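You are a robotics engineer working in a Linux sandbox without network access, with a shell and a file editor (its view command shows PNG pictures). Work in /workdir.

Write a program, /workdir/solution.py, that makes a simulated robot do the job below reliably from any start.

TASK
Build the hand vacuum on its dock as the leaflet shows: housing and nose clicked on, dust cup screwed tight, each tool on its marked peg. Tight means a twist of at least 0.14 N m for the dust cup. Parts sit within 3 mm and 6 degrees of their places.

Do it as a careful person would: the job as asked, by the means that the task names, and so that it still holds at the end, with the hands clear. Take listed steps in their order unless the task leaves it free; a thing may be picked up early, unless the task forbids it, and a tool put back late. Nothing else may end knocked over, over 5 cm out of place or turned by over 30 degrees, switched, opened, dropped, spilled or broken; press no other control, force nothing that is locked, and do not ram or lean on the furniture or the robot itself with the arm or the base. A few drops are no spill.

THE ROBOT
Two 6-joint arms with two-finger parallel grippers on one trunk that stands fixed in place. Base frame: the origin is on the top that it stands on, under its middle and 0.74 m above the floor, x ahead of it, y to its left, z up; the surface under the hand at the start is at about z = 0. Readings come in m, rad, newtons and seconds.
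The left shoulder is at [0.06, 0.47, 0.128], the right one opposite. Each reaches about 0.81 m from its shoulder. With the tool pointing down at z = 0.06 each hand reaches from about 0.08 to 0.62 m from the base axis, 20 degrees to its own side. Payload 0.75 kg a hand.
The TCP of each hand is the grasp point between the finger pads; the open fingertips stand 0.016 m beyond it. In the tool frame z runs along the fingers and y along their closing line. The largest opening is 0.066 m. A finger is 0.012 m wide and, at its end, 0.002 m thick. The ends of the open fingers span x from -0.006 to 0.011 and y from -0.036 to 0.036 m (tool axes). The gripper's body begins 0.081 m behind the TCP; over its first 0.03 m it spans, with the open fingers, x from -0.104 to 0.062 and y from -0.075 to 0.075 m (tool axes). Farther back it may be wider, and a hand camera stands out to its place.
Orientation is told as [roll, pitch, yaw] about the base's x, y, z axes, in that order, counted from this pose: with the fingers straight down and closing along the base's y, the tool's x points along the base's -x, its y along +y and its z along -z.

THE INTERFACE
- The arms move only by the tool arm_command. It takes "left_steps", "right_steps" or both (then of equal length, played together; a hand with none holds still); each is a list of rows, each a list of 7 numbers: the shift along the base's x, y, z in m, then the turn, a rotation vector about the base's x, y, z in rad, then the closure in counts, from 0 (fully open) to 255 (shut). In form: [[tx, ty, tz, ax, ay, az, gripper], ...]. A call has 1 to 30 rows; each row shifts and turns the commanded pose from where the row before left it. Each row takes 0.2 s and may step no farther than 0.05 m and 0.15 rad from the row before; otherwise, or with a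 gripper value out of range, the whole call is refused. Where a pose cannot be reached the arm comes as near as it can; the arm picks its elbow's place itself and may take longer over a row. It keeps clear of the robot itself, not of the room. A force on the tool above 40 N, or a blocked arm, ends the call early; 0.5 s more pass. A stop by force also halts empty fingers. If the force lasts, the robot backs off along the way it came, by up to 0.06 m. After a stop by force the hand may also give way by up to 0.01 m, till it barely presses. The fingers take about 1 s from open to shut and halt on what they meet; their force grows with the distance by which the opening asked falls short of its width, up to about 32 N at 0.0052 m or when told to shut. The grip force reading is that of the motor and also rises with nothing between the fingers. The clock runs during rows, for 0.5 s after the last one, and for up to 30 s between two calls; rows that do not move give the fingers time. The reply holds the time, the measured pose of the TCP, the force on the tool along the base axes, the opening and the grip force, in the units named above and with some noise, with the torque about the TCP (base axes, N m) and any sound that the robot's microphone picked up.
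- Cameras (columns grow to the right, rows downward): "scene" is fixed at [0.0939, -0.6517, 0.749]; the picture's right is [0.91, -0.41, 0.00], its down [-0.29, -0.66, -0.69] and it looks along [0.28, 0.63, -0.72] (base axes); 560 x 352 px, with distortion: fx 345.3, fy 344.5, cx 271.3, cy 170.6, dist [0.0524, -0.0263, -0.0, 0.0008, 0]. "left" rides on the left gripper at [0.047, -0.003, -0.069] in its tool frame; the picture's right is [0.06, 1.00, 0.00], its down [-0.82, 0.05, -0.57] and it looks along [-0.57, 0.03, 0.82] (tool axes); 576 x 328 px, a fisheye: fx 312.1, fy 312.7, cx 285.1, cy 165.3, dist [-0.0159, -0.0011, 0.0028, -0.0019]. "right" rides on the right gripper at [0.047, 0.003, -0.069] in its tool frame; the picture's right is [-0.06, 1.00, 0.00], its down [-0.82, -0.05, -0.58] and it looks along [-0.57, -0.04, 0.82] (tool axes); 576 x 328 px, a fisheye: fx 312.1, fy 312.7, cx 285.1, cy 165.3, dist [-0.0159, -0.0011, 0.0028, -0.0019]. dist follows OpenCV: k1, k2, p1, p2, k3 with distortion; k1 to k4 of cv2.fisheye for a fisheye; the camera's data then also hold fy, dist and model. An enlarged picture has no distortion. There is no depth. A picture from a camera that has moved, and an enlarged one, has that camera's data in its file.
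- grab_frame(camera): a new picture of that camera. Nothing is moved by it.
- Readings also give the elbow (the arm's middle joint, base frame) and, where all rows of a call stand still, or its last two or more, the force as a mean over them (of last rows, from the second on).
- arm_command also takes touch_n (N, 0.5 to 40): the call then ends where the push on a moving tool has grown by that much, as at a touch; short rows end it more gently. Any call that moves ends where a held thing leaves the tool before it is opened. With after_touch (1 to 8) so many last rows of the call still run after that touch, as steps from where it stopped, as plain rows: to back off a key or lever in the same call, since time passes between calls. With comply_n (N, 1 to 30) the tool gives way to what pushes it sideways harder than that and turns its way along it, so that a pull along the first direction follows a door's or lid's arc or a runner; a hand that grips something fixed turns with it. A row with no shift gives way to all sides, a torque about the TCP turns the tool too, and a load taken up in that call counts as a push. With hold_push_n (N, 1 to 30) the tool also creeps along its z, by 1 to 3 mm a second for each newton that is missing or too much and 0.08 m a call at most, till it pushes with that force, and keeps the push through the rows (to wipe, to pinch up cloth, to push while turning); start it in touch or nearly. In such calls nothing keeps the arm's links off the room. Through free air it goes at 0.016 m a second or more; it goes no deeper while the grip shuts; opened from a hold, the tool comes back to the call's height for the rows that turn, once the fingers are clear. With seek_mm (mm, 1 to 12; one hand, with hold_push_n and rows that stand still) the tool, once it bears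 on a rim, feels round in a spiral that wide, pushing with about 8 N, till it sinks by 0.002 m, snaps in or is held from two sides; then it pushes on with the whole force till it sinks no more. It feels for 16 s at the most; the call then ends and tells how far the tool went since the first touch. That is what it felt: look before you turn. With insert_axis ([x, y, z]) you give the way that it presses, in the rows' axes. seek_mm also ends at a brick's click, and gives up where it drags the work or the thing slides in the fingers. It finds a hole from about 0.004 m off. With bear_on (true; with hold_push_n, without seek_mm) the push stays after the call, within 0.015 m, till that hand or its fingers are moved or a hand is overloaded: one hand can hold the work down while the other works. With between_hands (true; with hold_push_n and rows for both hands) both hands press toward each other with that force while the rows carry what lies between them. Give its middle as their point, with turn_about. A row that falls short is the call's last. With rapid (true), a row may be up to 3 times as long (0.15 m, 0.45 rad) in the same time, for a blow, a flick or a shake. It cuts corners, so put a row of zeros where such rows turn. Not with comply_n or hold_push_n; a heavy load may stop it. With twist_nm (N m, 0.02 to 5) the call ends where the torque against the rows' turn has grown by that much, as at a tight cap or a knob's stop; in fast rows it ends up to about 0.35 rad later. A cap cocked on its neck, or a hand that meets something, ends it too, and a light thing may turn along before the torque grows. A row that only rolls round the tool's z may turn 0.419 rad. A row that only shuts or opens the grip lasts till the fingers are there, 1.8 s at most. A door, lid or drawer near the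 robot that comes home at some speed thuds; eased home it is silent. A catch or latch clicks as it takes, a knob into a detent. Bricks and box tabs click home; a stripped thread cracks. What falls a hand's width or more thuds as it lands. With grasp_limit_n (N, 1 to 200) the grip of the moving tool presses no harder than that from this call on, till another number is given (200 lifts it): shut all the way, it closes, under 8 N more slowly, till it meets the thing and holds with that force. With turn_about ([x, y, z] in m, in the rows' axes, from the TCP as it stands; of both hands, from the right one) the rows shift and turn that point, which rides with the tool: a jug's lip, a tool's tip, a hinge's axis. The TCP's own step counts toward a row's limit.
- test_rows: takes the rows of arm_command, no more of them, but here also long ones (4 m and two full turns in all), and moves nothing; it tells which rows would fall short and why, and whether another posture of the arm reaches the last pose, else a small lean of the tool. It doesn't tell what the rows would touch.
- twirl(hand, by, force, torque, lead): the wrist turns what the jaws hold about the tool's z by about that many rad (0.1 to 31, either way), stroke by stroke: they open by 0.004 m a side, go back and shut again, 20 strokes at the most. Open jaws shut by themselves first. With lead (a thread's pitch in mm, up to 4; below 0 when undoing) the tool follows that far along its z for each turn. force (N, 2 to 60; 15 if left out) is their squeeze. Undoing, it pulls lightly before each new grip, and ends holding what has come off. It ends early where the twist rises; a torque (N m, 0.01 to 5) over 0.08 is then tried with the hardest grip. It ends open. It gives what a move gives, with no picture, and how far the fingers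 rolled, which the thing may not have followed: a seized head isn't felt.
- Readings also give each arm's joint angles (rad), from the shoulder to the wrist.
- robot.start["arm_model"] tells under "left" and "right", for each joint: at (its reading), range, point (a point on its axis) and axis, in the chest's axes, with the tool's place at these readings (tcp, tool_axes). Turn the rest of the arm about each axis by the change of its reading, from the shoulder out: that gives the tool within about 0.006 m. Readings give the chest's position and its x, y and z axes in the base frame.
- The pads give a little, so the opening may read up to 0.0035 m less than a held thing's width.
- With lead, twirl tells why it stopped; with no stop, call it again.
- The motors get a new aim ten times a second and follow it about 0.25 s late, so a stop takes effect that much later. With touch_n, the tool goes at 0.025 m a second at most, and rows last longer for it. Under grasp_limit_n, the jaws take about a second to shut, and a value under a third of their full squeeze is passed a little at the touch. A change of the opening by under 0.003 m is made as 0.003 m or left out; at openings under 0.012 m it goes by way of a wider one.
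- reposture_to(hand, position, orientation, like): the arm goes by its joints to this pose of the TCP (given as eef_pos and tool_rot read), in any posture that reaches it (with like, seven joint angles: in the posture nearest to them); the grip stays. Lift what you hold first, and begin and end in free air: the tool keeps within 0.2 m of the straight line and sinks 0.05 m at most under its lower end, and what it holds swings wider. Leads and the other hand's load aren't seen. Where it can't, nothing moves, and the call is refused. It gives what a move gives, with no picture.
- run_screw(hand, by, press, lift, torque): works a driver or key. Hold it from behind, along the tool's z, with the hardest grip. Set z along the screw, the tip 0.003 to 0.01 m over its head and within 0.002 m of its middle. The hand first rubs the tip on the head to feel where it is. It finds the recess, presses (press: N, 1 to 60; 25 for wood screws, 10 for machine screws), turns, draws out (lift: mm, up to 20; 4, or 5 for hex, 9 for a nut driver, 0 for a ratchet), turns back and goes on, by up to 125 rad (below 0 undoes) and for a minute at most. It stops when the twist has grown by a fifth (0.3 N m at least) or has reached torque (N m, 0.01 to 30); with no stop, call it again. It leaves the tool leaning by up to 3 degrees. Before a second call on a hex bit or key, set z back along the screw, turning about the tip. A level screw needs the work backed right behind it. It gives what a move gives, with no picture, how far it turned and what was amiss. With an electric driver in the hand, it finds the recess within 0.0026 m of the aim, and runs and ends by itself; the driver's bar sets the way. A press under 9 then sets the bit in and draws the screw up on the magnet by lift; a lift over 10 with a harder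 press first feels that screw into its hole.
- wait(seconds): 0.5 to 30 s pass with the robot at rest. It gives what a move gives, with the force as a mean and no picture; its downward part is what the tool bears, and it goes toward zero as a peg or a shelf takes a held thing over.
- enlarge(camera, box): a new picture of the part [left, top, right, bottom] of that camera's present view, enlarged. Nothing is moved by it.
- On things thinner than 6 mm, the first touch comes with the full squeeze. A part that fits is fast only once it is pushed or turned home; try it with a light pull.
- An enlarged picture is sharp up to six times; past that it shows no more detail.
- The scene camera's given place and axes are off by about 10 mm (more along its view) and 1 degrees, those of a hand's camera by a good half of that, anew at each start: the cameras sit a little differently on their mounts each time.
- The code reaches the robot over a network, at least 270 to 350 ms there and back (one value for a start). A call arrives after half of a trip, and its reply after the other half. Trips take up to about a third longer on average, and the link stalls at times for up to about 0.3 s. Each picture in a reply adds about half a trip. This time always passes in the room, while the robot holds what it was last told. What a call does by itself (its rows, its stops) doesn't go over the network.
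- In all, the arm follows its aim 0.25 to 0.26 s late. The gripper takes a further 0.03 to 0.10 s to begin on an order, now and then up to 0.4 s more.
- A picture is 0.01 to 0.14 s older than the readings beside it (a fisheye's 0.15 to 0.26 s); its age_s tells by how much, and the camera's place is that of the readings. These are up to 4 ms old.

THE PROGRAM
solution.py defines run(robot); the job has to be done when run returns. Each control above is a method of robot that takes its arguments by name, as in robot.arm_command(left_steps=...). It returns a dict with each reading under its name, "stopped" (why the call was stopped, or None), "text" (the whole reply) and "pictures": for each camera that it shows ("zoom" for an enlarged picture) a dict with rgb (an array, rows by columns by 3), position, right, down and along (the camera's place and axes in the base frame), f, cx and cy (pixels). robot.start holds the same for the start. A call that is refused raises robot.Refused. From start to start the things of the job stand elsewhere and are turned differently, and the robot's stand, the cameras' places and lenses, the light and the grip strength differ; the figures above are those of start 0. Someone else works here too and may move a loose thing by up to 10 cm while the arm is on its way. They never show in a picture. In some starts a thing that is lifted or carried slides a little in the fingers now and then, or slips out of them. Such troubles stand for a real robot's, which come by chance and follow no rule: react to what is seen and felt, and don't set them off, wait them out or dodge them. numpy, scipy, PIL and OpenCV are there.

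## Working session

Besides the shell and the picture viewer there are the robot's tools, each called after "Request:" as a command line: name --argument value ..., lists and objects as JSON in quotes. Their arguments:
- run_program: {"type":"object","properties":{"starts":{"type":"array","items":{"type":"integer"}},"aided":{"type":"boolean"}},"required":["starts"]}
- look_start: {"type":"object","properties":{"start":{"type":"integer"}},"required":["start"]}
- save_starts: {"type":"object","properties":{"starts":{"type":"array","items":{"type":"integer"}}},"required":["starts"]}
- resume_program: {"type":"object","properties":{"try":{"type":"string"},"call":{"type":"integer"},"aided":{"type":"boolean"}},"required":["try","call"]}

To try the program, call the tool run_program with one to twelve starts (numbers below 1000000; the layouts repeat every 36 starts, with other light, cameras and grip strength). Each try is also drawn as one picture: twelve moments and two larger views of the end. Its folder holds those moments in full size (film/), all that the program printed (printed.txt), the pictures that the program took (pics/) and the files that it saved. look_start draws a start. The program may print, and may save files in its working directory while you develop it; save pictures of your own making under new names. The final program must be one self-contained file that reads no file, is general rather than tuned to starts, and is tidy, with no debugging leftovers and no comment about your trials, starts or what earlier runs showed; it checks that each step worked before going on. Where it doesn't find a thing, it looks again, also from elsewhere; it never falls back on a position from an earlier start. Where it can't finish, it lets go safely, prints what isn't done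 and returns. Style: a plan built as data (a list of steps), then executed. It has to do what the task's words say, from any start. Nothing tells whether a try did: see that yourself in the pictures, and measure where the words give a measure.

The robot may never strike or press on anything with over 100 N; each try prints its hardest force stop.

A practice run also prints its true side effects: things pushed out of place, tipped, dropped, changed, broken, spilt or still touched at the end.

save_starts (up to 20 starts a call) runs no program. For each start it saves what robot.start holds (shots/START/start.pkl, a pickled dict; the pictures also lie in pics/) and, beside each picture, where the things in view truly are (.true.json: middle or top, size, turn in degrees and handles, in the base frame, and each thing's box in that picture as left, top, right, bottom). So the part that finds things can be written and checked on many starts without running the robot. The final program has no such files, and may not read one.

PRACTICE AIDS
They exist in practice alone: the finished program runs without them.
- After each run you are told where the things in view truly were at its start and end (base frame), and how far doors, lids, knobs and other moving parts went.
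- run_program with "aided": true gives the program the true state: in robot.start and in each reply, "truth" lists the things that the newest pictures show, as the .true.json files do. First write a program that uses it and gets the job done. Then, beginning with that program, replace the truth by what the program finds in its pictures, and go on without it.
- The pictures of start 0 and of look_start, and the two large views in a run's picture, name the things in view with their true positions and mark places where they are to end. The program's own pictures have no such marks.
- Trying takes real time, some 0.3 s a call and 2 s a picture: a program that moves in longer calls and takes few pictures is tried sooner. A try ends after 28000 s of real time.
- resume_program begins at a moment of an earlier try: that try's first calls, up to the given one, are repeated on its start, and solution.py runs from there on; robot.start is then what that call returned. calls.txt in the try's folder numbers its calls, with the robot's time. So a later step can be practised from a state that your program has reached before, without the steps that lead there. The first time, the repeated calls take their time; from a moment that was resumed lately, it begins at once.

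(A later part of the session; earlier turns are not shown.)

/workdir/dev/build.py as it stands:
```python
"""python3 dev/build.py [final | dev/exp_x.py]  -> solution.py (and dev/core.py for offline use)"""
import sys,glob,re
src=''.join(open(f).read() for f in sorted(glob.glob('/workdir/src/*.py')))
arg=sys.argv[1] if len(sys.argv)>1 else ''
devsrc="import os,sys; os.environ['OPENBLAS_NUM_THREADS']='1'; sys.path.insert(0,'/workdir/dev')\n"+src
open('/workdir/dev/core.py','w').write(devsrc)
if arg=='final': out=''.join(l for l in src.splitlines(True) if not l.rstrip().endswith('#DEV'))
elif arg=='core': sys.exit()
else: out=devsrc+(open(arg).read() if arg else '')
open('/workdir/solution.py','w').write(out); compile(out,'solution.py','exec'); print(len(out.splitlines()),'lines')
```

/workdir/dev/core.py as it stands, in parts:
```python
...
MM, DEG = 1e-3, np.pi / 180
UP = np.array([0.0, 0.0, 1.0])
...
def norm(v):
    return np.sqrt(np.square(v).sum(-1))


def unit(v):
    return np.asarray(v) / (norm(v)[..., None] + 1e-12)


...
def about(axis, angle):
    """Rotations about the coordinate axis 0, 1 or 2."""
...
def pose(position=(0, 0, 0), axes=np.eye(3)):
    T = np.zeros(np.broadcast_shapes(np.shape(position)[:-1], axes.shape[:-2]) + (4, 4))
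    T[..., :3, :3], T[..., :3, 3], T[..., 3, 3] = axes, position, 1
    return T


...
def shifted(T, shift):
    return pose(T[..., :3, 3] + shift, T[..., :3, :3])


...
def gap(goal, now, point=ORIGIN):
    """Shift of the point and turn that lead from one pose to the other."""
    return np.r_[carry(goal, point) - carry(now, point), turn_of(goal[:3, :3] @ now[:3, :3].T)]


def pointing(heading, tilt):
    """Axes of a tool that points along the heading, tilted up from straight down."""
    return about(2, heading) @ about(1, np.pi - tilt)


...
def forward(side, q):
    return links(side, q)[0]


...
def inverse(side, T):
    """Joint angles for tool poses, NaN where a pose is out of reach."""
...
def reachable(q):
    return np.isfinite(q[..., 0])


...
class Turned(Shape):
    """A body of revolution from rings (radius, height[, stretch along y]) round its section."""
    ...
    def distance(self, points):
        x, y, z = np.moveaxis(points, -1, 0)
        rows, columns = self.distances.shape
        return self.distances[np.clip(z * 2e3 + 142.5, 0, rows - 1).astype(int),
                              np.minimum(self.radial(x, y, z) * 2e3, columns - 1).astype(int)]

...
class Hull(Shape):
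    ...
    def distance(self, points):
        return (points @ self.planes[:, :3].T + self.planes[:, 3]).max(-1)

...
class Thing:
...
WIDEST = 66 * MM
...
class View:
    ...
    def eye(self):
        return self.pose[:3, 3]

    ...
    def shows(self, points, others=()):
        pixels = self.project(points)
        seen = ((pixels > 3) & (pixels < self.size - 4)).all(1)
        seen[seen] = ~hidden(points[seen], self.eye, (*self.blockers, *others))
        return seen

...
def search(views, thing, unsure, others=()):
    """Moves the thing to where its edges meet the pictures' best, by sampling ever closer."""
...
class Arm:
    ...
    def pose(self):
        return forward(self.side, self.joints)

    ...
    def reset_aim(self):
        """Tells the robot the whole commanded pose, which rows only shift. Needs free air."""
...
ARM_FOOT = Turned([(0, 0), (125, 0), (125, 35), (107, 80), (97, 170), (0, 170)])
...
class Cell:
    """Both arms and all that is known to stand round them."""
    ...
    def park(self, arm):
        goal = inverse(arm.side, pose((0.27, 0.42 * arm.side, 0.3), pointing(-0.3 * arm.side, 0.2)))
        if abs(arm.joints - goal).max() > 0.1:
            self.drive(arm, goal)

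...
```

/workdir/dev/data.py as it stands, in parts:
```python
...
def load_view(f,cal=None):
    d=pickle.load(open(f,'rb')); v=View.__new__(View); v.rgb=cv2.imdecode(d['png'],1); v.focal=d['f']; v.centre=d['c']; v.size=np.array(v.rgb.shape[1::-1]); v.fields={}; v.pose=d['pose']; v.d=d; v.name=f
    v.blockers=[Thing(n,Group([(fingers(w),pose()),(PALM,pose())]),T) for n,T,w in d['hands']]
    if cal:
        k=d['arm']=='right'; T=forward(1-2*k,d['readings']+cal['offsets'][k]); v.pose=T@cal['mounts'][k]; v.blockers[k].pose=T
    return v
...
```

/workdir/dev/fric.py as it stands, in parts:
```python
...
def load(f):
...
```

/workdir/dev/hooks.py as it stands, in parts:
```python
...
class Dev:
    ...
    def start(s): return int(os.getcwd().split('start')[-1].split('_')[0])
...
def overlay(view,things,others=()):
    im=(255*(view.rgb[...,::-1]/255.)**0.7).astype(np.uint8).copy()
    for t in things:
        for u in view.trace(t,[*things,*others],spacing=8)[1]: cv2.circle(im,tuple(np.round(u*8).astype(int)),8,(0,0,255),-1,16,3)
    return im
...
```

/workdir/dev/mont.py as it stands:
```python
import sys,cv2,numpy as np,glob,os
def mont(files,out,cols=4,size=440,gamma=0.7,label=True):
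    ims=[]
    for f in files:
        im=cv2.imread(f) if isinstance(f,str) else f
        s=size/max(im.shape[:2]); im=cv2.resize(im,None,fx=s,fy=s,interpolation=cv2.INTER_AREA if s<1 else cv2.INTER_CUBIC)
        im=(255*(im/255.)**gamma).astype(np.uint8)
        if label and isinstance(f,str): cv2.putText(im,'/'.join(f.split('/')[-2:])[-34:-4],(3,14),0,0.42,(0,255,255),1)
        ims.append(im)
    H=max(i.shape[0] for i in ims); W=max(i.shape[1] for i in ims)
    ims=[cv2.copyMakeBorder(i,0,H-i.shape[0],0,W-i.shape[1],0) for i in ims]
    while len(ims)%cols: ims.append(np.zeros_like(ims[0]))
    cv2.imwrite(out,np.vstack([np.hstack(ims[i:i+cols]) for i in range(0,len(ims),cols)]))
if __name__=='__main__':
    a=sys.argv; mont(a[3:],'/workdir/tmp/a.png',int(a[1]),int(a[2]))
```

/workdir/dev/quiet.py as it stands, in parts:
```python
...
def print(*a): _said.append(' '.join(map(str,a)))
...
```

View /workdir/tmp/a.png

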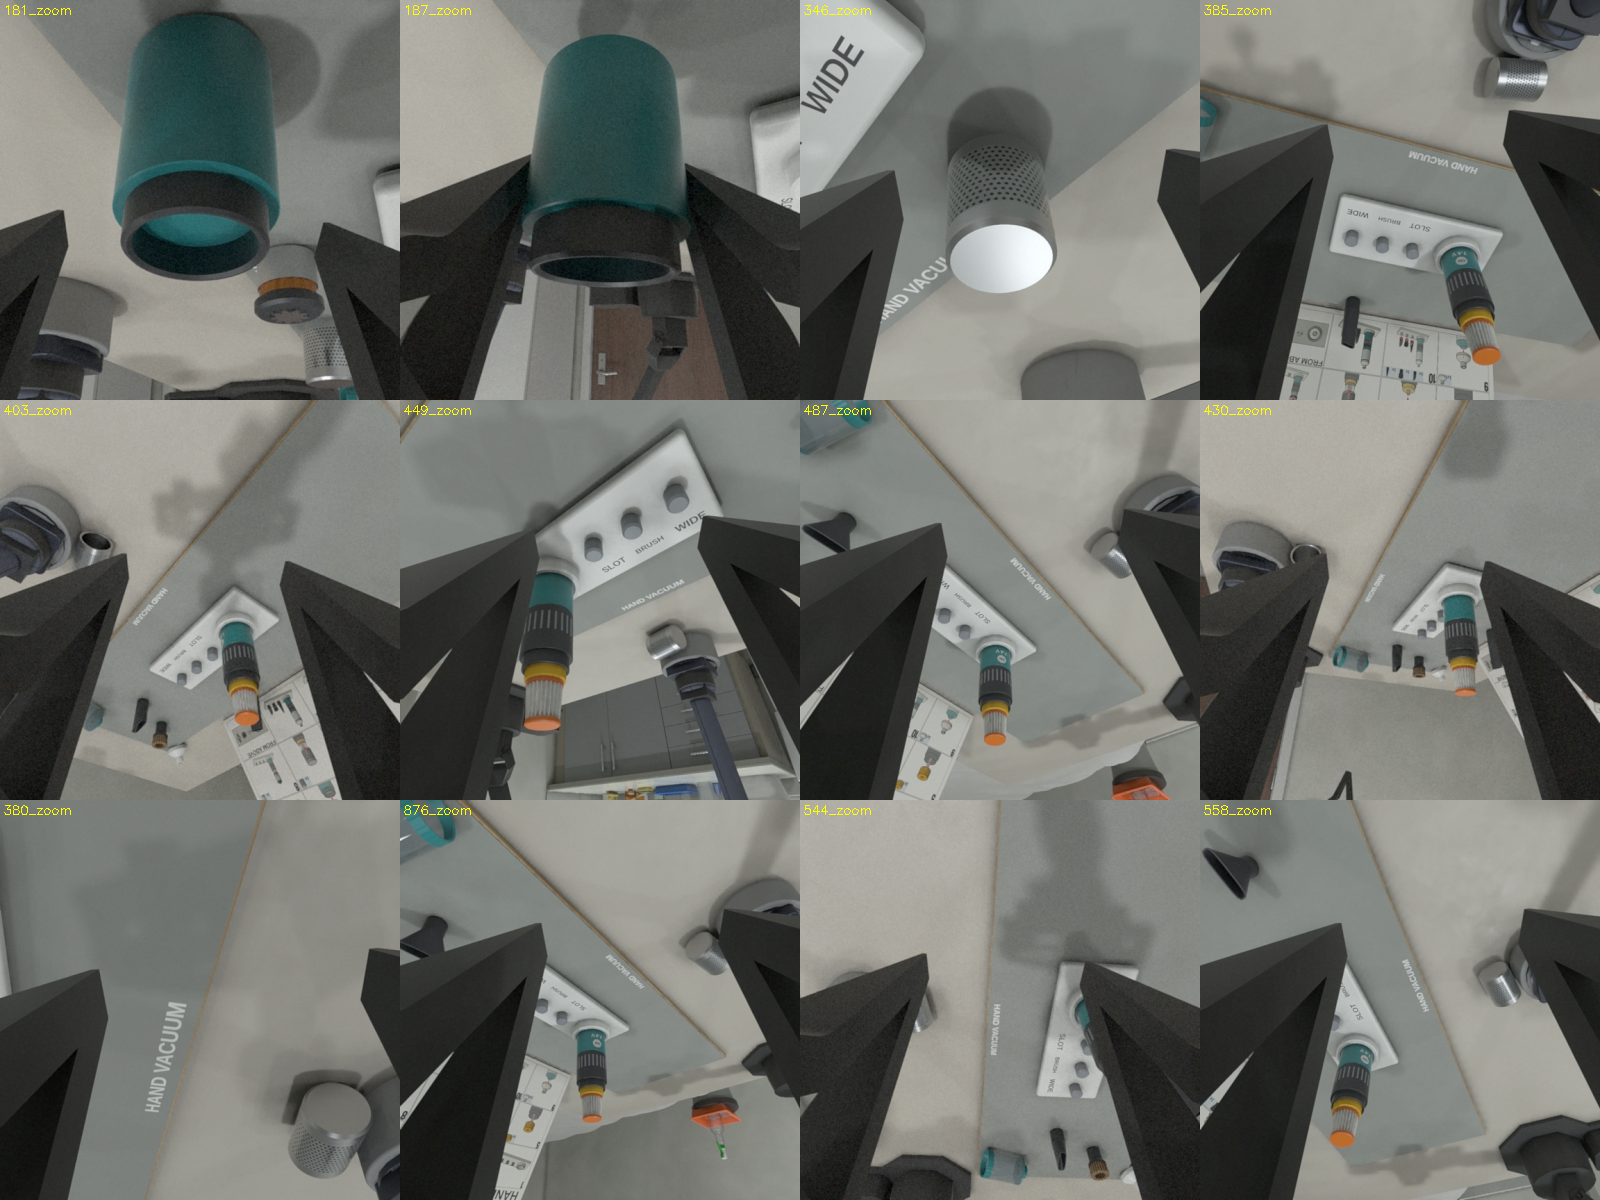

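```bash
cd /workdir; cat dev/data.py; cat dev/fake.py; cat > dev/t_post.py <<'E'
import sys; sys.path.insert(0,'/workdir/dev')
from core import *
from data import load_view
import glob
from mont import mont
POST=Turned([(0,0),(53,0),(53,45),(45,45),(45,75),(35,75),(35,120),(20,120),(20,500),(0,500)])
ims=[]
for run in sys.argv[1:]:
    n=0
    for f in sorted(glob.glob('/workdir/runs/%s/v*.pkl'%run))[14:]:
        v=load_view(f); v=v[0] if isinstance(v,tuple) else v
        pts=np.array([[0,0,0.0],[0,0,0.1],[0.05,0,0],[0,0.05,0],[0,-0.05,0]])
        if v.shows(pts).sum()>=4:
            t=Thing('post',POST,pose())
            from hooks import overlay
            ims.append(overlay(v,[t])); n+=1; print(f[-30:],v.eye.round(2))
            if n>=2: break
mont(ims,'/workdir/tmp/a.png',4,420,1.0)
E
cd dev; python3 t_post.py 030_start204 030_start202 030_start220 030_start215 030_start226 030_start201 030_start221 030_start209 028_start188 028_start194
```

```text
from core import *
import pickle,glob
from mont import mont
from hooks import overlay
dev.echo=True
def load_view(f,cal=None):
    d=pickle.load(open(f,'rb')); v=View.__new__(View); v.rgb=cv2.imdecode(d['png'],1); v.focal=d['f']; v.centre=d['c']; v.size=np.array(v.rgb.shape[1::-1]); v.fields={}; v.pose=d['pose']; v.d=d; v.name=f
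    v.blockers=[Thing(n,Group([(fingers(w),pose()),(PALM,pose())]),T) for n,T,w in d['hands']]
    if cal:
        k=d['arm']=='right'; T=forward(1-2*k,d['readings']+cal['offsets'][k]); v.pose=T@cal['mounts'][k]; v.blockers[k].pose=T
    return v
def load_run(r,kind='raw',calibrated=True):
    cal=pickle.load(open(r+'/cal.pkl','rb')); return [load_view(f,cal if calibrated else None) for f in sorted(glob.glob(r+f'/v*_{kind}*.pkl'))],cal
RUNS=sorted(glob.glob('/workdir/runs/010_*'),key=lambda s:int(s.split('start')[1]))
from data import *
class FakeRobot:
    class Refused(Exception): pass
    def __init__(s,start): s.start=pickle.load(open(f'/workdir/shots/{start%36}/start.pkl','rb'))
def job_at(run,part):
    job=Job(FakeRobot(int(run.split('start')[1]))); dev.restore(job,f'/workdir/runs/{run}/cp_{part}.pkl',globals()); return job
def put(arm,readings): arm.cell.state[arm.name+'_joint angles']=np.insert(readings,2,0)
ns/030_start202/v029_round.pkl [0.38 0.22 0.33]
art202/v039_look_fan_motor.pkl [ 0.3  -0.19  0.17]
tart220/v028_hand_dust_cup.pkl [ 0.27 -0.35  0.12]
tart220/v114_look_dust_cup.pkl [ 0.29 -0.4   0.18]
art215/v024_look_fan_motor.pkl [0.26 0.13 0.16]
5/v032_look_battery_handle.pkl [ 0.3  -0.16  0.19]
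uns/030_start201/v021_dock.pkl [ 0.51 -0.24  0.26]
t201/v137_take_slot_nozzle.pkl [ 0.41 -0.29  0.1 ]
t221/v026_look_mesh_shroud.pkl [ 0.25 -0.12  0.16]
9/v030_take_battery_handle.pkl [0.32 0.43 0.14]
9/v031_hand_battery_handle.pkl [0.31 0.41 0.13]
t188/v081_look_mesh_shroud.pkl [0.31 0.12 0.18]
t188/v154_take_wide_nozzle.pkl [ 0.44 -0.41  0.16]
```

View /workdir/tmp/a.png

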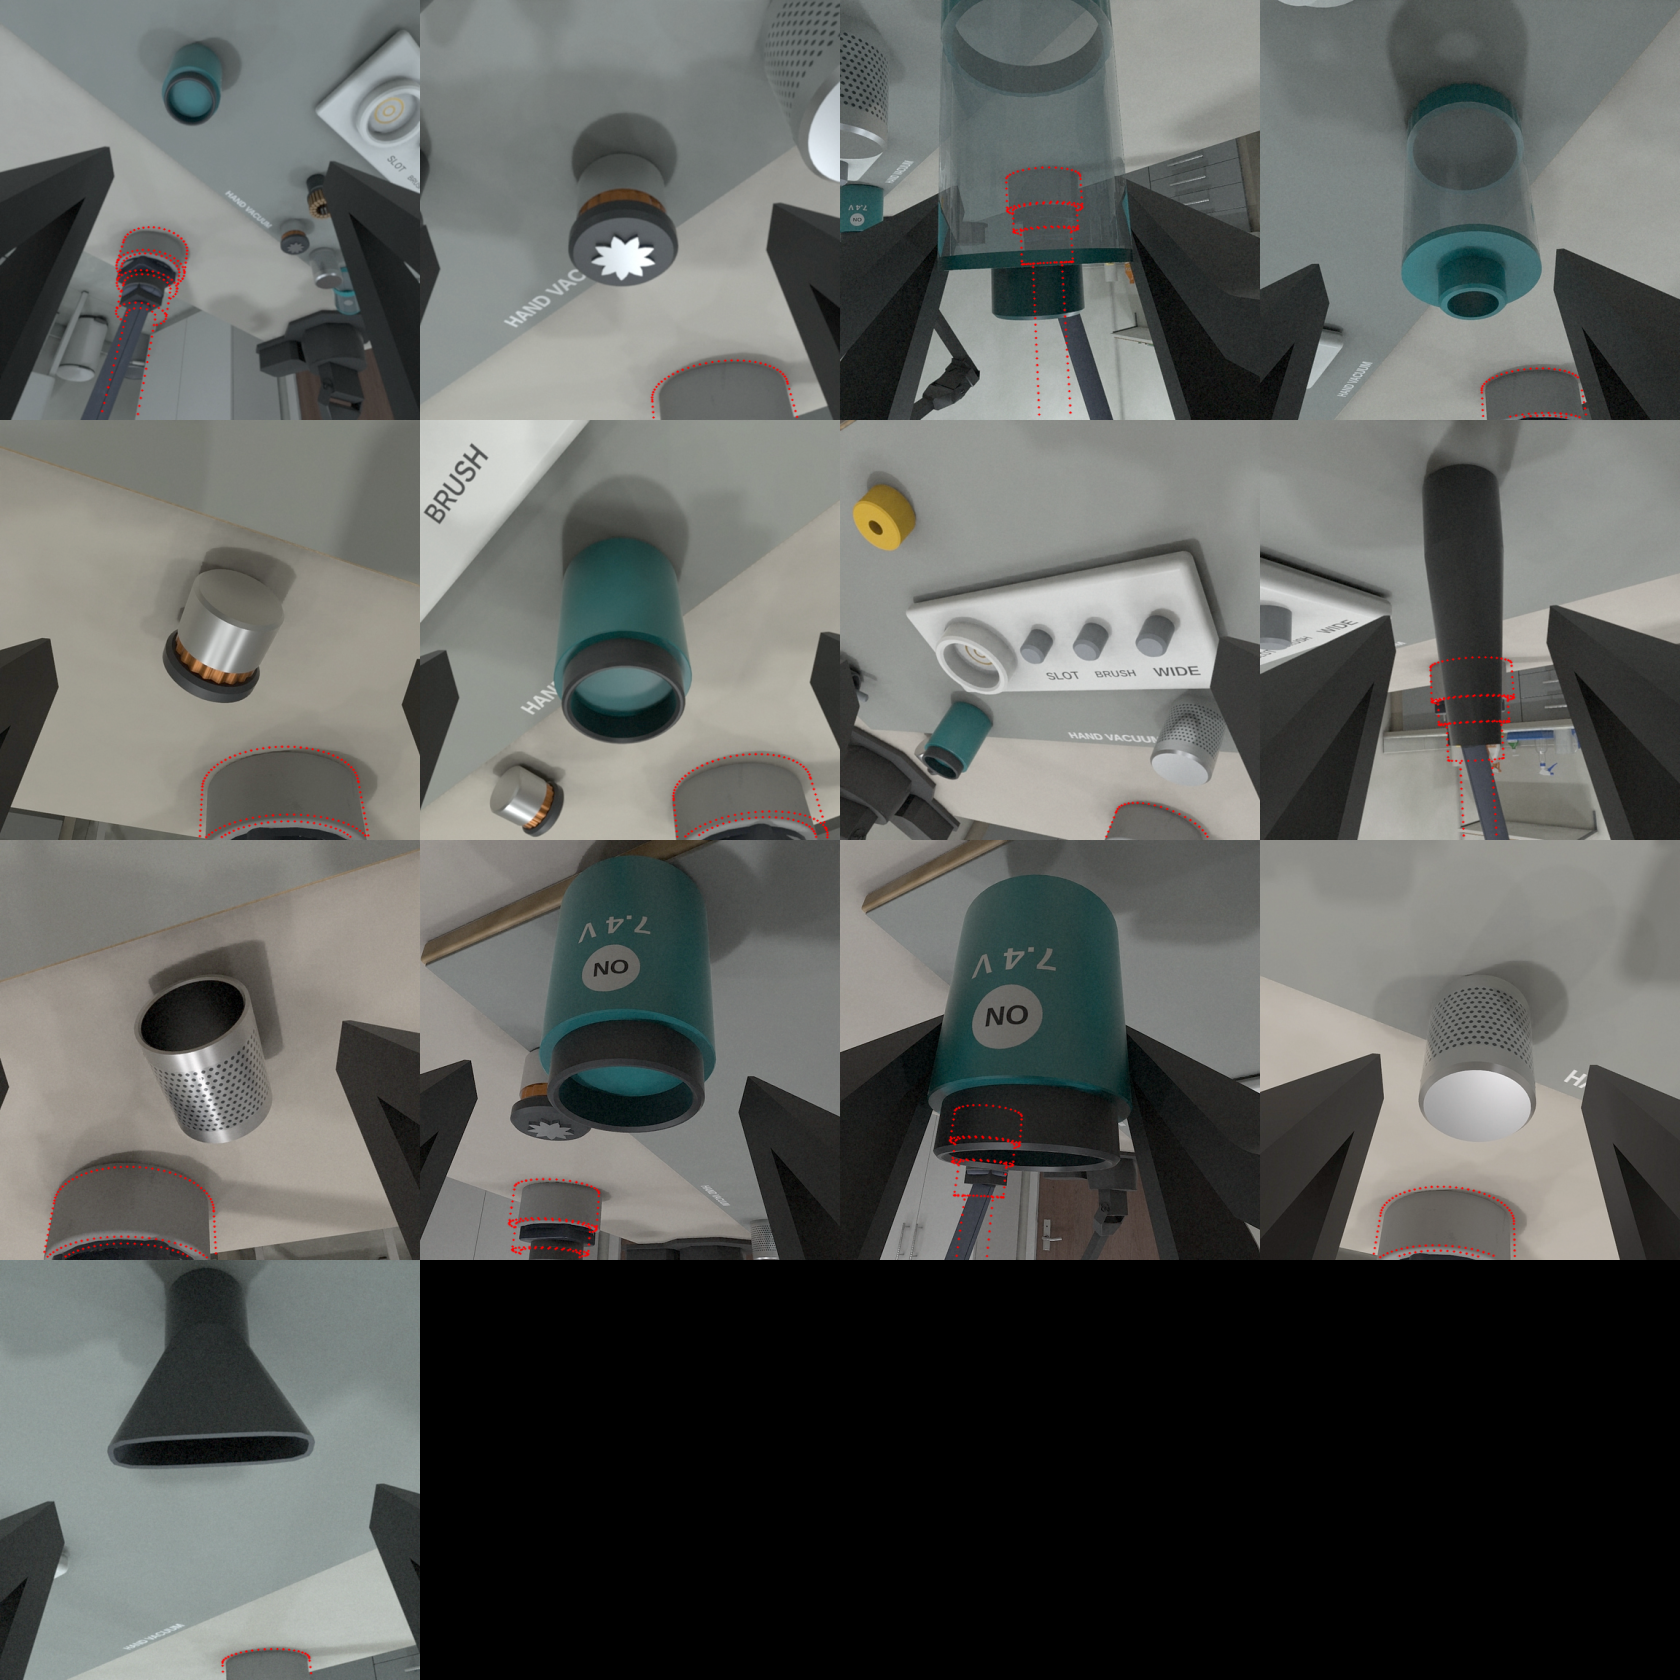

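```bash
cd /workdir; cat > dev/exp_c.py <<'E'

def run(robot):
    import pickle
    cell = Cell(robot); out = []
    rng = np.random.default_rng(dev.start())
    for arm in cell.arms:
        arm.reset_aim(); cell.park(arm)
    for arm in cell.arms:
        for centre, r0, r1, lo, hi, count in (((0, 0), 0.16, 0.035, -80, 80, 45), ((0.06, 0.47 * arm.side), 0.24, 0.09, -110, 110, 25)):
            n = 0
            while n < count:
                phi = rng.uniform(lo, hi) * DEG; z = rng.choice([0.02, 0.03, 0.06])
                axes = pointing(rng.uniform(-np.pi, np.pi), rng.uniform(0, 65) * DEG) @ about(2, rng.choice([0, 0, rng.uniform(-2, 2)]))
                rs = np.linspace(r0, r1, 27)
                T = pose(np.c_[centre[0] + rs * np.cos(phi), centre[1] + rs * np.sin(phi), 0 * rs + z], axes)
                q = inverse(arm.side, T)
                if not reachable(q[:20]).all() or abs(q[0, 5]) > 2.2: continue
                n += 1
                last, rows = forward(arm.side, arm.aim), []
                for G in [shifted(T[0], 0.15 * UP), *T]:
                    rows.append([*gap(G, last).tolist(), 0 if n % 2 else 255]); last = G
                try: text = robot.test_rows(**{arm.name + '_steps': rows})['text']
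                except robot.Refused as e: text = 'REFUSED ' + str(e)
                out.append((arm.name, centre, T, n % 2, text))
    pickle.dump(out, open('probe.pkl', 'wb'))
    print(len(out))
E
python3 dev/build.py dev/exp_c.py
```

```text
2469 lines
```

Request:
run_program --starts '[0]'

```text
start 0: the program ran to its end; ended at 57 s after 144 calls; force stops 0; side effects: none; picture: runs/032_start0/film.png
truly, at the start (base frame, m): charging dock middle [0.374, -0.01, 0.029], turned 107.0 degrees; battery handle middle [0.205, 0.148, 0.047], turned -112.0 degrees; fan motor middle [0.245, 0.273, 0.032], turned -54.0 degrees; foam filter middle [0.413, 0.167, 0.023], turned -151.0 degrees; pleated filter middle [0.339, 0.391, 0.015], turned -177.0 degrees; mesh shroud middle [0.234, -0.055, 0.038], turned 13.0 degrees; slot nozzle middle [0.465, -0.173, 0.055], turned -172.0 degrees; dusting brush middle [0.479, -0.287, 0.038], turned 177.0 degrees; wide nozzle middle [0.448, -0.362, 0.041], turned 59.0 degrees; motor housing middle [0.424, 0.263, 0.037], turned -27.0 degrees; dust cup middle [0.256, -0.392, 0.037], turned 170.0 degrees; nose cone middle [0.291, -0.306, 0.03], turned 12.0 degrees; hand vacuum board middle [0.335, -0.03, 0.006], turned -90.0 degrees; hand vacuum leaflet middle [0.611, -0.027, 0.133], turned -90.0 degrees
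truly, at the end (base frame, m): charging dock middle [0.374, -0.01, 0.029], turned 107.0 degrees; battery handle middle [0.205, 0.148, 0.047], turned -112.0 degrees; fan motor middle [0.245, 0.273, 0.032], turned -54.0 degrees; foam filter middle [0.413, 0.167, 0.023], turned -151.0 degrees; pleated filter middle [0.339, 0.391, 0.015], turned -177.0 degrees; mesh shroud middle [0.234, -0.055, 0.038], turned 13.0 degrees; slot nozzle middle [0.465, -0.173, 0.055], turned -172.0 degrees; dusting brush middle [0.479, -0.287, 0.038], turned 177.0 degrees; wide nozzle middle [0.448, -0.362, 0.041], turned 59.0 degrees; motor housing middle [0.424, 0.263, 0.037], turned -27.0 degrees; dust cup middle [0.256, -0.392, 0.037], turned 170.0 degrees; nose cone middle [0.291, -0.306, 0.03], turned 12.0 degrees
140
```

```bash
cd /workdir; python3 - <<'E'
import pickle
o=pickle.load(open('runs/032_start0/probe.pkl','rb'))
for k in (0,1,2,50,51): print(o[k][0],o[k][1],o[k][4][:900],'\n')
E
```

```text
left (0, 0) left hand would fall short: row 12, 13, 14, 15, 16, 17, 18, 19, 20, 21, 22, 23, 24, 25, 26, 27, 28 (row 12: the arm would meet the robot's body; short by 0.006 m and 0.0 rad; no clear posture reaches the last pose from here) 

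left (0, 0) left hand would fall short: row 22, 23, 24, 25, 26, 27, 28 (row 22: the arm would meet the robot's body; short by 0.004 m and 0.0 rad; no clear posture reaches the last pose from here) 

left (0, 0) left hand would fall short: row 19, 20, 21, 22, 23, 24, 25, 26, 27, 28 (row 19: the arm would meet the robot's body; short by 0.005 m and 0.0 rad; no clear posture reaches the last pose from here) 

left (0.06, 0.47) left hand would fall short: row 13, 14, 15, 16, 17, 18, 19, 20, 21, 22, 23, 24, 25, 26, 27, 28 (row 13: the arm would meet the robot's body; short by 0.007 m and 0.0 rad; no clear posture reaches the last pose from here) 

left (0.06, 0.47) left hand would fall short: row 16, 17, 18, 19, 20, 21, 22, 23, 24, 25, 26, 27, 28 (row 16: the arm would meet the robot's body; short by 0.008 m and 0.0 rad; no clear posture reaches the last pose from here) 
```

```bash
cd /workdir/dev; cat > t_probe.py <<'E'
from core import *
import pickle,re
o=pickle.load(open('/workdir/runs/032_start0/probe.pkl','rb'))
class A: pass
def balls(side,T,opening):
    q=inverse(side,T[None]); a=Arm.__new__(Arm); a.side=side
    c,r=a.balls(q,opening); return c[0,:-3],r[:-3]
def table(post,foot,show=False):
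    R={0:[],1:[]}
    for name,centre,T,op,text in o:
        m=re.search(r'\(row (\d+): (.*?); short by (\S+) m',text)
        if not m or 'body' not in m[2] or int(m[1])<3:
            if show: print('   ',name,centre,text[:120] if not m else (m[1],m[2]))
            continue
        k=int(m[1])-2; side=1 if name=='left' else -1
        G=shifted(T[k],float(m[3])*unit(T[0,:3,3]-T[1,:3,3]))
        if not reachable(inverse(side,G)): continue
        c,r=balls(side,G,WIDEST*op); isfoot=int(centre[1]!=0)
        d=(foot if isfoot else post).distance(c-np.r_[centre,0])-r; j=d.argmin()
        R[isfoot].append((round(d[j]*1e3,1),'finger' if j<108 else 'palm%d'%(j-108),op,(c[j]-np.r_[centre,0]).round(3).tolist(),round(norm((c[j]-np.r_[centre,0])[:2])*1e3-r[j]*1e3),round(norm((G[:3,3]-np.r_[centre,0])[:2])*1e3)))
    return R
if __name__=='__main__':
    POST=Turned([(0,0),(50,0),(50,45),(45,75),(35,120),(20,130),(20,300),(0,300)])
    R=table(POST,ARM_FOOT,True)
    for k in (0,1):
        print('---')
        for r in sorted(R[k]): print(*r)
E
python3 t_probe.py
```

```text
    left (0, 0) ('1', 'the arm is stretched')
    left (0, 0) ('1', "the arm would meet the robot's body")
    left (0, 0) ('2', "the arm would meet the robot's body")
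    left (0, 0) ('1', 'the arm is stretched')
    left (0, 0) ('1', 'the arm is stretched')
    left (0, 0) ('1', 'the arm is stretched')
    left (0, 0) ('1', 'the arm is stretched')
    left (0, 0) ('1', 'the arm is stretched')
    left (0.06, 0.47) ('1', 'joint 6 at its end (1 is at the shoulder)')
    right (0, 0) ('1', 'the arm is stretched')
    right (0, 0) ('2', "the arm would meet the robot's body")
    right (0, 0) ('1', 'joint 6 at its end (1 is at the shoulder)')
    right (0, 0) ('1', 'the arm is stretched')
    right (0, 0) ('1', 'the arm is stretched')
    right (0, 0) ('1', 'joint 6 at its end (1 is at the shoulder)')
    right (0, 0) ('1', 'the arm is stretched')
    right (0, 0) ('2', "the arm would meet the robot's body")
    right (0, 0) ('1', "the arm would meet the robot's body")
    right (0, 0) ('1', 'the arm is stretched')
    right (0, 0) ('2', "the arm would meet the robot's body")
    right (0.06, -0.47) ('1', 'joint 5 at its end (1 is at the shoulder)')
    right (0.06, -0.47) ('1', 'joint 6 at its end (1 is at the shoulder)')
    right (0.06, -0.47) ('1', 'joint 6 at its end (1 is at the shoulder)')
    right (0.06, -0.47) ('1', 'joint 6 at its end (1 is at the shoulder)')
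    right (0.06, -0.47) ('1', 'joint 6 at its end (1 is at the shoulder)')
---
-47.5 palm20 0 [0.012, 0.01, 0.261] -27 90
-38.0 palm19 1 [0.014, -0.02, 0.241] -18 114
-36.0 palm19 0 [0.02, 0.016, 0.248] -16 107
-32.5 palm19 1 [0.02, -0.022, 0.225] -12 151
-28.5 palm20 1 [0.033, 0.007, 0.208] -8 154
-28.0 palm19 0 [0.027, -0.021, 0.244] -8 89
-24.5 palm15 0 [0.006, -0.026, 0.205] -4 63
-19.0 finger 1 [0.016, 0.01, 0.106] 19 66
-18.1 palm13 0 [0.036, 0.012, 0.097] 22 127
-18.0 palm14 0 [0.035, 0.016, 0.106] 21 90
-17.5 palm15 0 [0.031, 0.013, 0.165] 3 71
-16.8 palm18 0 [0.042, -0.03, 0.14] 9 154
-16.5 palm15 1 [0.027, 0.022, 0.154] 4 118
-16.5 palm7 1 [0.036, -0.005, 0.114] 20 109
-15.0 palm15 1 [0.006, -0.035, 0.185] 5 96
-14.5 palm14 0 [0.04, -0.012, 0.101] 25 94
-13.8 finger 1 [0.023, -0.026, 0.059] 34 73
-13.1 palm7 1 [0.035, -0.022, 0.105] 25 132
-12.5 palm19 0 [0.004, -0.05, 0.178] 8 148
-12.3 palm7 1 [0.027, 0.034, 0.103] 27 117
-12.0 palm14 0 [0.043, 0.009, 0.102] 27 87
-11.8 palm7 0 [0.032, 0.03, 0.101] 28 117
-11.5 finger 1 [0.018, 0.022, 0.099] 28 103
-11.0 palm15 1 [0.021, -0.034, 0.149] 9 106
-11.0 palm7 0 [0.01, 0.023, 0.143] 9 99
-10.9 palm13 1 [0.004, -0.045, 0.098] 29 121
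-10.0 palm18 1 [0.007, -0.052, 0.157] 10 127
-9.8 palm6 1 [0.007, -0.043, 0.11] 28 107
-9.7 palm14 1 [0.024, 0.038, 0.11] 28 84
-9.5 palm13 1 [0.01, -0.025, 0.147] 11 92
-9.0 palm15 1 [0.038, -0.018, 0.179] 11 62
-8.7 palm0 1 [0.042, 0.006, 0.119] 27 108
-8.6 palm7 1 [0.025, 0.035, 0.12] 27 105
-7.5 palm19 0 [0.009, -0.054, 0.247] 13 94
-5.8 palm15 1 [0.032, -0.037, 0.141] 18 103
-5.7 finger 1 [0.023, 0.022, 0.111] 32 91
-5.7 palm0 1 [0.025, 0.042, 0.104] 33 121
-5.5 finger 1 [0.031, 0.033, 0.007] 45 59
-5.3 palm0 1 [0.041, -0.032, 0.092] 36 117
-4.5 palm6 1 [0.05, 0.0, 0.107] 34 112
-3.0 palm15 0 [-0.006, -0.048, 0.167] 17 75
-2.0 finger 0 [0.045, -0.018, 0.021] 49 62
-1.6 finger 0 [0.046, -0.01, 0.054] 47 62
-1.4 finger 0 [0.047, 0.005, 0.054] 48 65
-0.5 finger 1 [0.032, -0.039, 0.007] 50 74
0.2 palm6 1 [0.032, -0.041, 0.119] 36 101
0.5 finger 1 [0.037, -0.028, 0.071] 46 106
2.1 finger 1 [0.052, 0.001, 0.049] 52 83
2.5 finger 1 [0.045, -0.022, 0.06] 50 103
3.3 palm7 0 [0.052, -0.0, 0.129] 36 95
3.8 finger 1 [0.05, -0.018, 0.05] 53 65
4.0 finger 1 [0.038, 0.037, 0.05] 53 80
4.0 finger 1 [0.049, 0.02, 0.05] 53 59
4.0 palm6 0 [0.061, 0.001, 0.096] 45 112
4.2 palm0 0 [0.009, 0.059, 0.099] 44 107
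5.0 finger 1 [0.03, 0.046, 0.028] 55 72
5.0 palm0 0 [0.055, 0.024, 0.105] 44 107
5.5 finger 0 [0.049, 0.026, 0.051] 55 68
5.5 finger 1 [0.055, 0.011, 0.044] 56 91
5.8 palm6 0 [-0.009, -0.047, 0.138] 32 91
5.9 palm15 0 [-0.034, 0.048, 0.149] 28 90
9.5 finger 0 [0.058, 0.015, 0.018] 60 70
10.5 palm15 0 [0.051, 0.034, 0.161] 31 107
13.0 finger 0 [-0.004, 0.063, 0.04] 63 77
16.0 finger 0 [0.053, 0.04, 0.024] 66 83
16.3 palm6 0 [-0.022, -0.064, 0.118] 52 98
19.2 finger 0 [0.069, -0.008, 0.046] 69 82
19.4 palm6 0 [0.053, -0.044, 0.13] 53 92
22.5 finger 0 [0.071, -0.014, 0.01] 73 88
26.0 finger 0 [0.068, -0.034, 0.02] 76 89
31.6 finger 0 [0.054, -0.052, 0.085] 75 90
---
-52.5 palm14 1 [0.008, -0.067, 0.118] 51 150
-46.0 palm14 1 [-0.021, 0.072, 0.109] 58 162
-44.5 palm14 0 [0.069, -0.017, 0.143] 54 127
-32.7 palm14 1 [-0.016, -0.086, 0.115] 71 139
-29.5 palm14 1 [0.088, 0.004, 0.144] 71 140
-26.0 palm7 0 [-0.002, 0.091, 0.14] 75 168
-18.5 palm13 0 [0.019, -0.1, 0.104] 86 185
-18.0 palm7 1 [0.098, 0.03, 0.107] 86 202
-14.0 palm7 0 [0.102, -0.031, 0.105] 90 188
-13.5 palm13 0 [0.048, -0.094, 0.115] 90 177
-13.5 palm7 0 [0.106, 0.004, 0.113] 90 180
-13.0 palm0 1 [0.036, 0.099, 0.122] 89 166
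-12.8 palm13 1 [0.017, -0.107, 0.103] 92 181
-12.5 palm0 0 [0.053, -0.092, 0.12] 90 166
-12.5 palm13 0 [-0.009, 0.104, 0.132] 89 189
-12.4 palm13 0 [-0.013, 0.104, 0.139] 88 183
-12.0 palm6 0 [0.059, 0.085, 0.15] 87 167
-10.5 palm0 1 [0.067, -0.081, 0.15] 89 160
-9.3 palm7 1 [0.108, -0.025, 0.108] 95 182
-9.2 palm7 0 [0.068, 0.088, 0.104] 95 184
-9.0 palm6 0 [-0.015, -0.108, 0.119] 94 169
-7.5 palm7 1 [0.075, 0.083, 0.11] 96 184
-7.0 palm0 1 [0.074, 0.08, 0.15] 92 170
-7.0 palm7 0 [0.102, -0.049, 0.111] 97 188
-5.9 palm7 1 [0.108, -0.016, 0.157] 93 161
-4.8 palm13 0 [0.012, 0.116, 0.095] 101 198
-2.8 palm14 1 [0.123, 0.054, 0.051] 117 197
-2.5 finger 1 [0.085, 0.083, 0.044] 119 147
-1.5 finger 1 [0.085, 0.091, 0.003] 124 132
-1.5 palm14 1 [0.118, 0.027, 0.096] 104 189
-0.5 palm6 0 [0.069, -0.092, 0.15] 99 170
-0.5 palm6 1 [0.053, -0.105, 0.119] 102 175
-0.0 palm13 1 [-0.042, 0.112, 0.11] 104 182
0.5 palm7 0 [0.086, 0.084, 0.115] 104 179
0.8 palm13 1 [0.109, -0.055, 0.095] 106 197
1.5 finger 0 [0.08, 0.098, 0.029] 127 135
1.5 palm13 1 [-0.043, 0.114, 0.101] 106 195
2.5 palm7 1 [0.123, 0.02, 0.092] 108 200
2.7 finger 1 [0.114, 0.053, 0.039] 126 167
5.0 finger 0 [0.078, -0.104, 0.013] 130 143
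5.0 palm7 1 [0.077, -0.095, 0.128] 107 175
7.7 palm13 0 [-0.001, -0.126, 0.126] 110 158
8.0 finger 0 [-0.008, 0.133, 0.009] 133 148
12.0 palm13 0 [0.105, 0.078, 0.12] 115 177
```

```bash
cd /workdir/dev; cat > t_foot.py <<'E'
from data import *
FOOT=Turned([(0,0),(105,0),(105,10),(70,10),(70,80),(0,80)])
ims=[]
for run in sys.argv[1:]:
    n=0
    for f in sorted(glob.glob('/workdir/runs/%s/v*.pkl'%run))[14:]:
        if n>=2: break
        d=pickle.load(open(f,'rb'))
        if norm(d['pose'][:2,3]-(0.06,0.47*np.sign(d['pose'][1,3])))>0.4: continue
        v=load_view(f)
        for s in (1,-1):
            pts=np.array([[0.1,0,0.0],[0.07,0.07,0],[0.07,-0.07,0],[0,0.1,0],[0,-0.1,0]])+(0.06,0.47*s,0)
            if v.shows(pts).sum()>=2 and norm(v.eye[:2]-(0.06,0.47*s))<0.4:
                ims.append(overlay(v,[Thing('foot',FOOT,pose((0.06,0.47*s,0)))])); n+=1; print(f[-30:],v.eye.round(2))
mont(ims[:12],'/workdir/tmp/a.png',4,420,1.0)
E
python3 t_foot.py 030_start204 030_start202 030_start220 030_start215 030_start226 030_start201 030_start221 030_start209 028_start188 028_start194 028_start166 028_start199 028_start181
```

```text
runs/030_start204/v015_raw.pkl [ 0.1  -0.43  0.37]
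runs/030_start204/v033_raw.pkl [0.1  0.43 0.37]
runs/030_start202/v015_raw.pkl [ 0.1  -0.43  0.38]
runs/030_start220/v015_raw.pkl [ 0.1  -0.43  0.37]
runs/030_start215/v015_raw.pkl [ 0.11 -0.42  0.34]
tart215/v111_hand_dust_cup.pkl [ 0.26 -0.32  0.15]
runs/030_start226/v015_raw.pkl [ 0.1  -0.43  0.37]
runs/030_start201/v015_raw.pkl [ 0.1  -0.43  0.37]
tart201/v114_take_dust_cup.pkl [ 0.21 -0.34  0.16]
runs/030_start221/v015_raw.pkl [ 0.1  -0.43  0.37]
1/v024_look_battery_handle.pkl [0.24 0.38 0.21]
runs/030_start209/v015_raw.pkl [ 0.11 -0.42  0.34]
runs/028_start188/v015_raw.pkl [ 0.1  -0.43  0.37]
runs/028_start194/v015_raw.pkl [ 0.1  -0.43  0.37]
t194/v161_take_wide_nozzle.pkl [ 0.33 -0.27  0.18]
runs/028_start166/v015_raw.pkl [ 0.1  -0.43  0.37]
runs/028_start199/v015_raw.pkl [ 0.11 -0.42  0.34]
runs/028_start181/v015_raw.pkl [ 0.1  -0.43  0.37]
t181/v078_take_mesh_shroud.pkl [ 0.27 -0.37  0.16]
```

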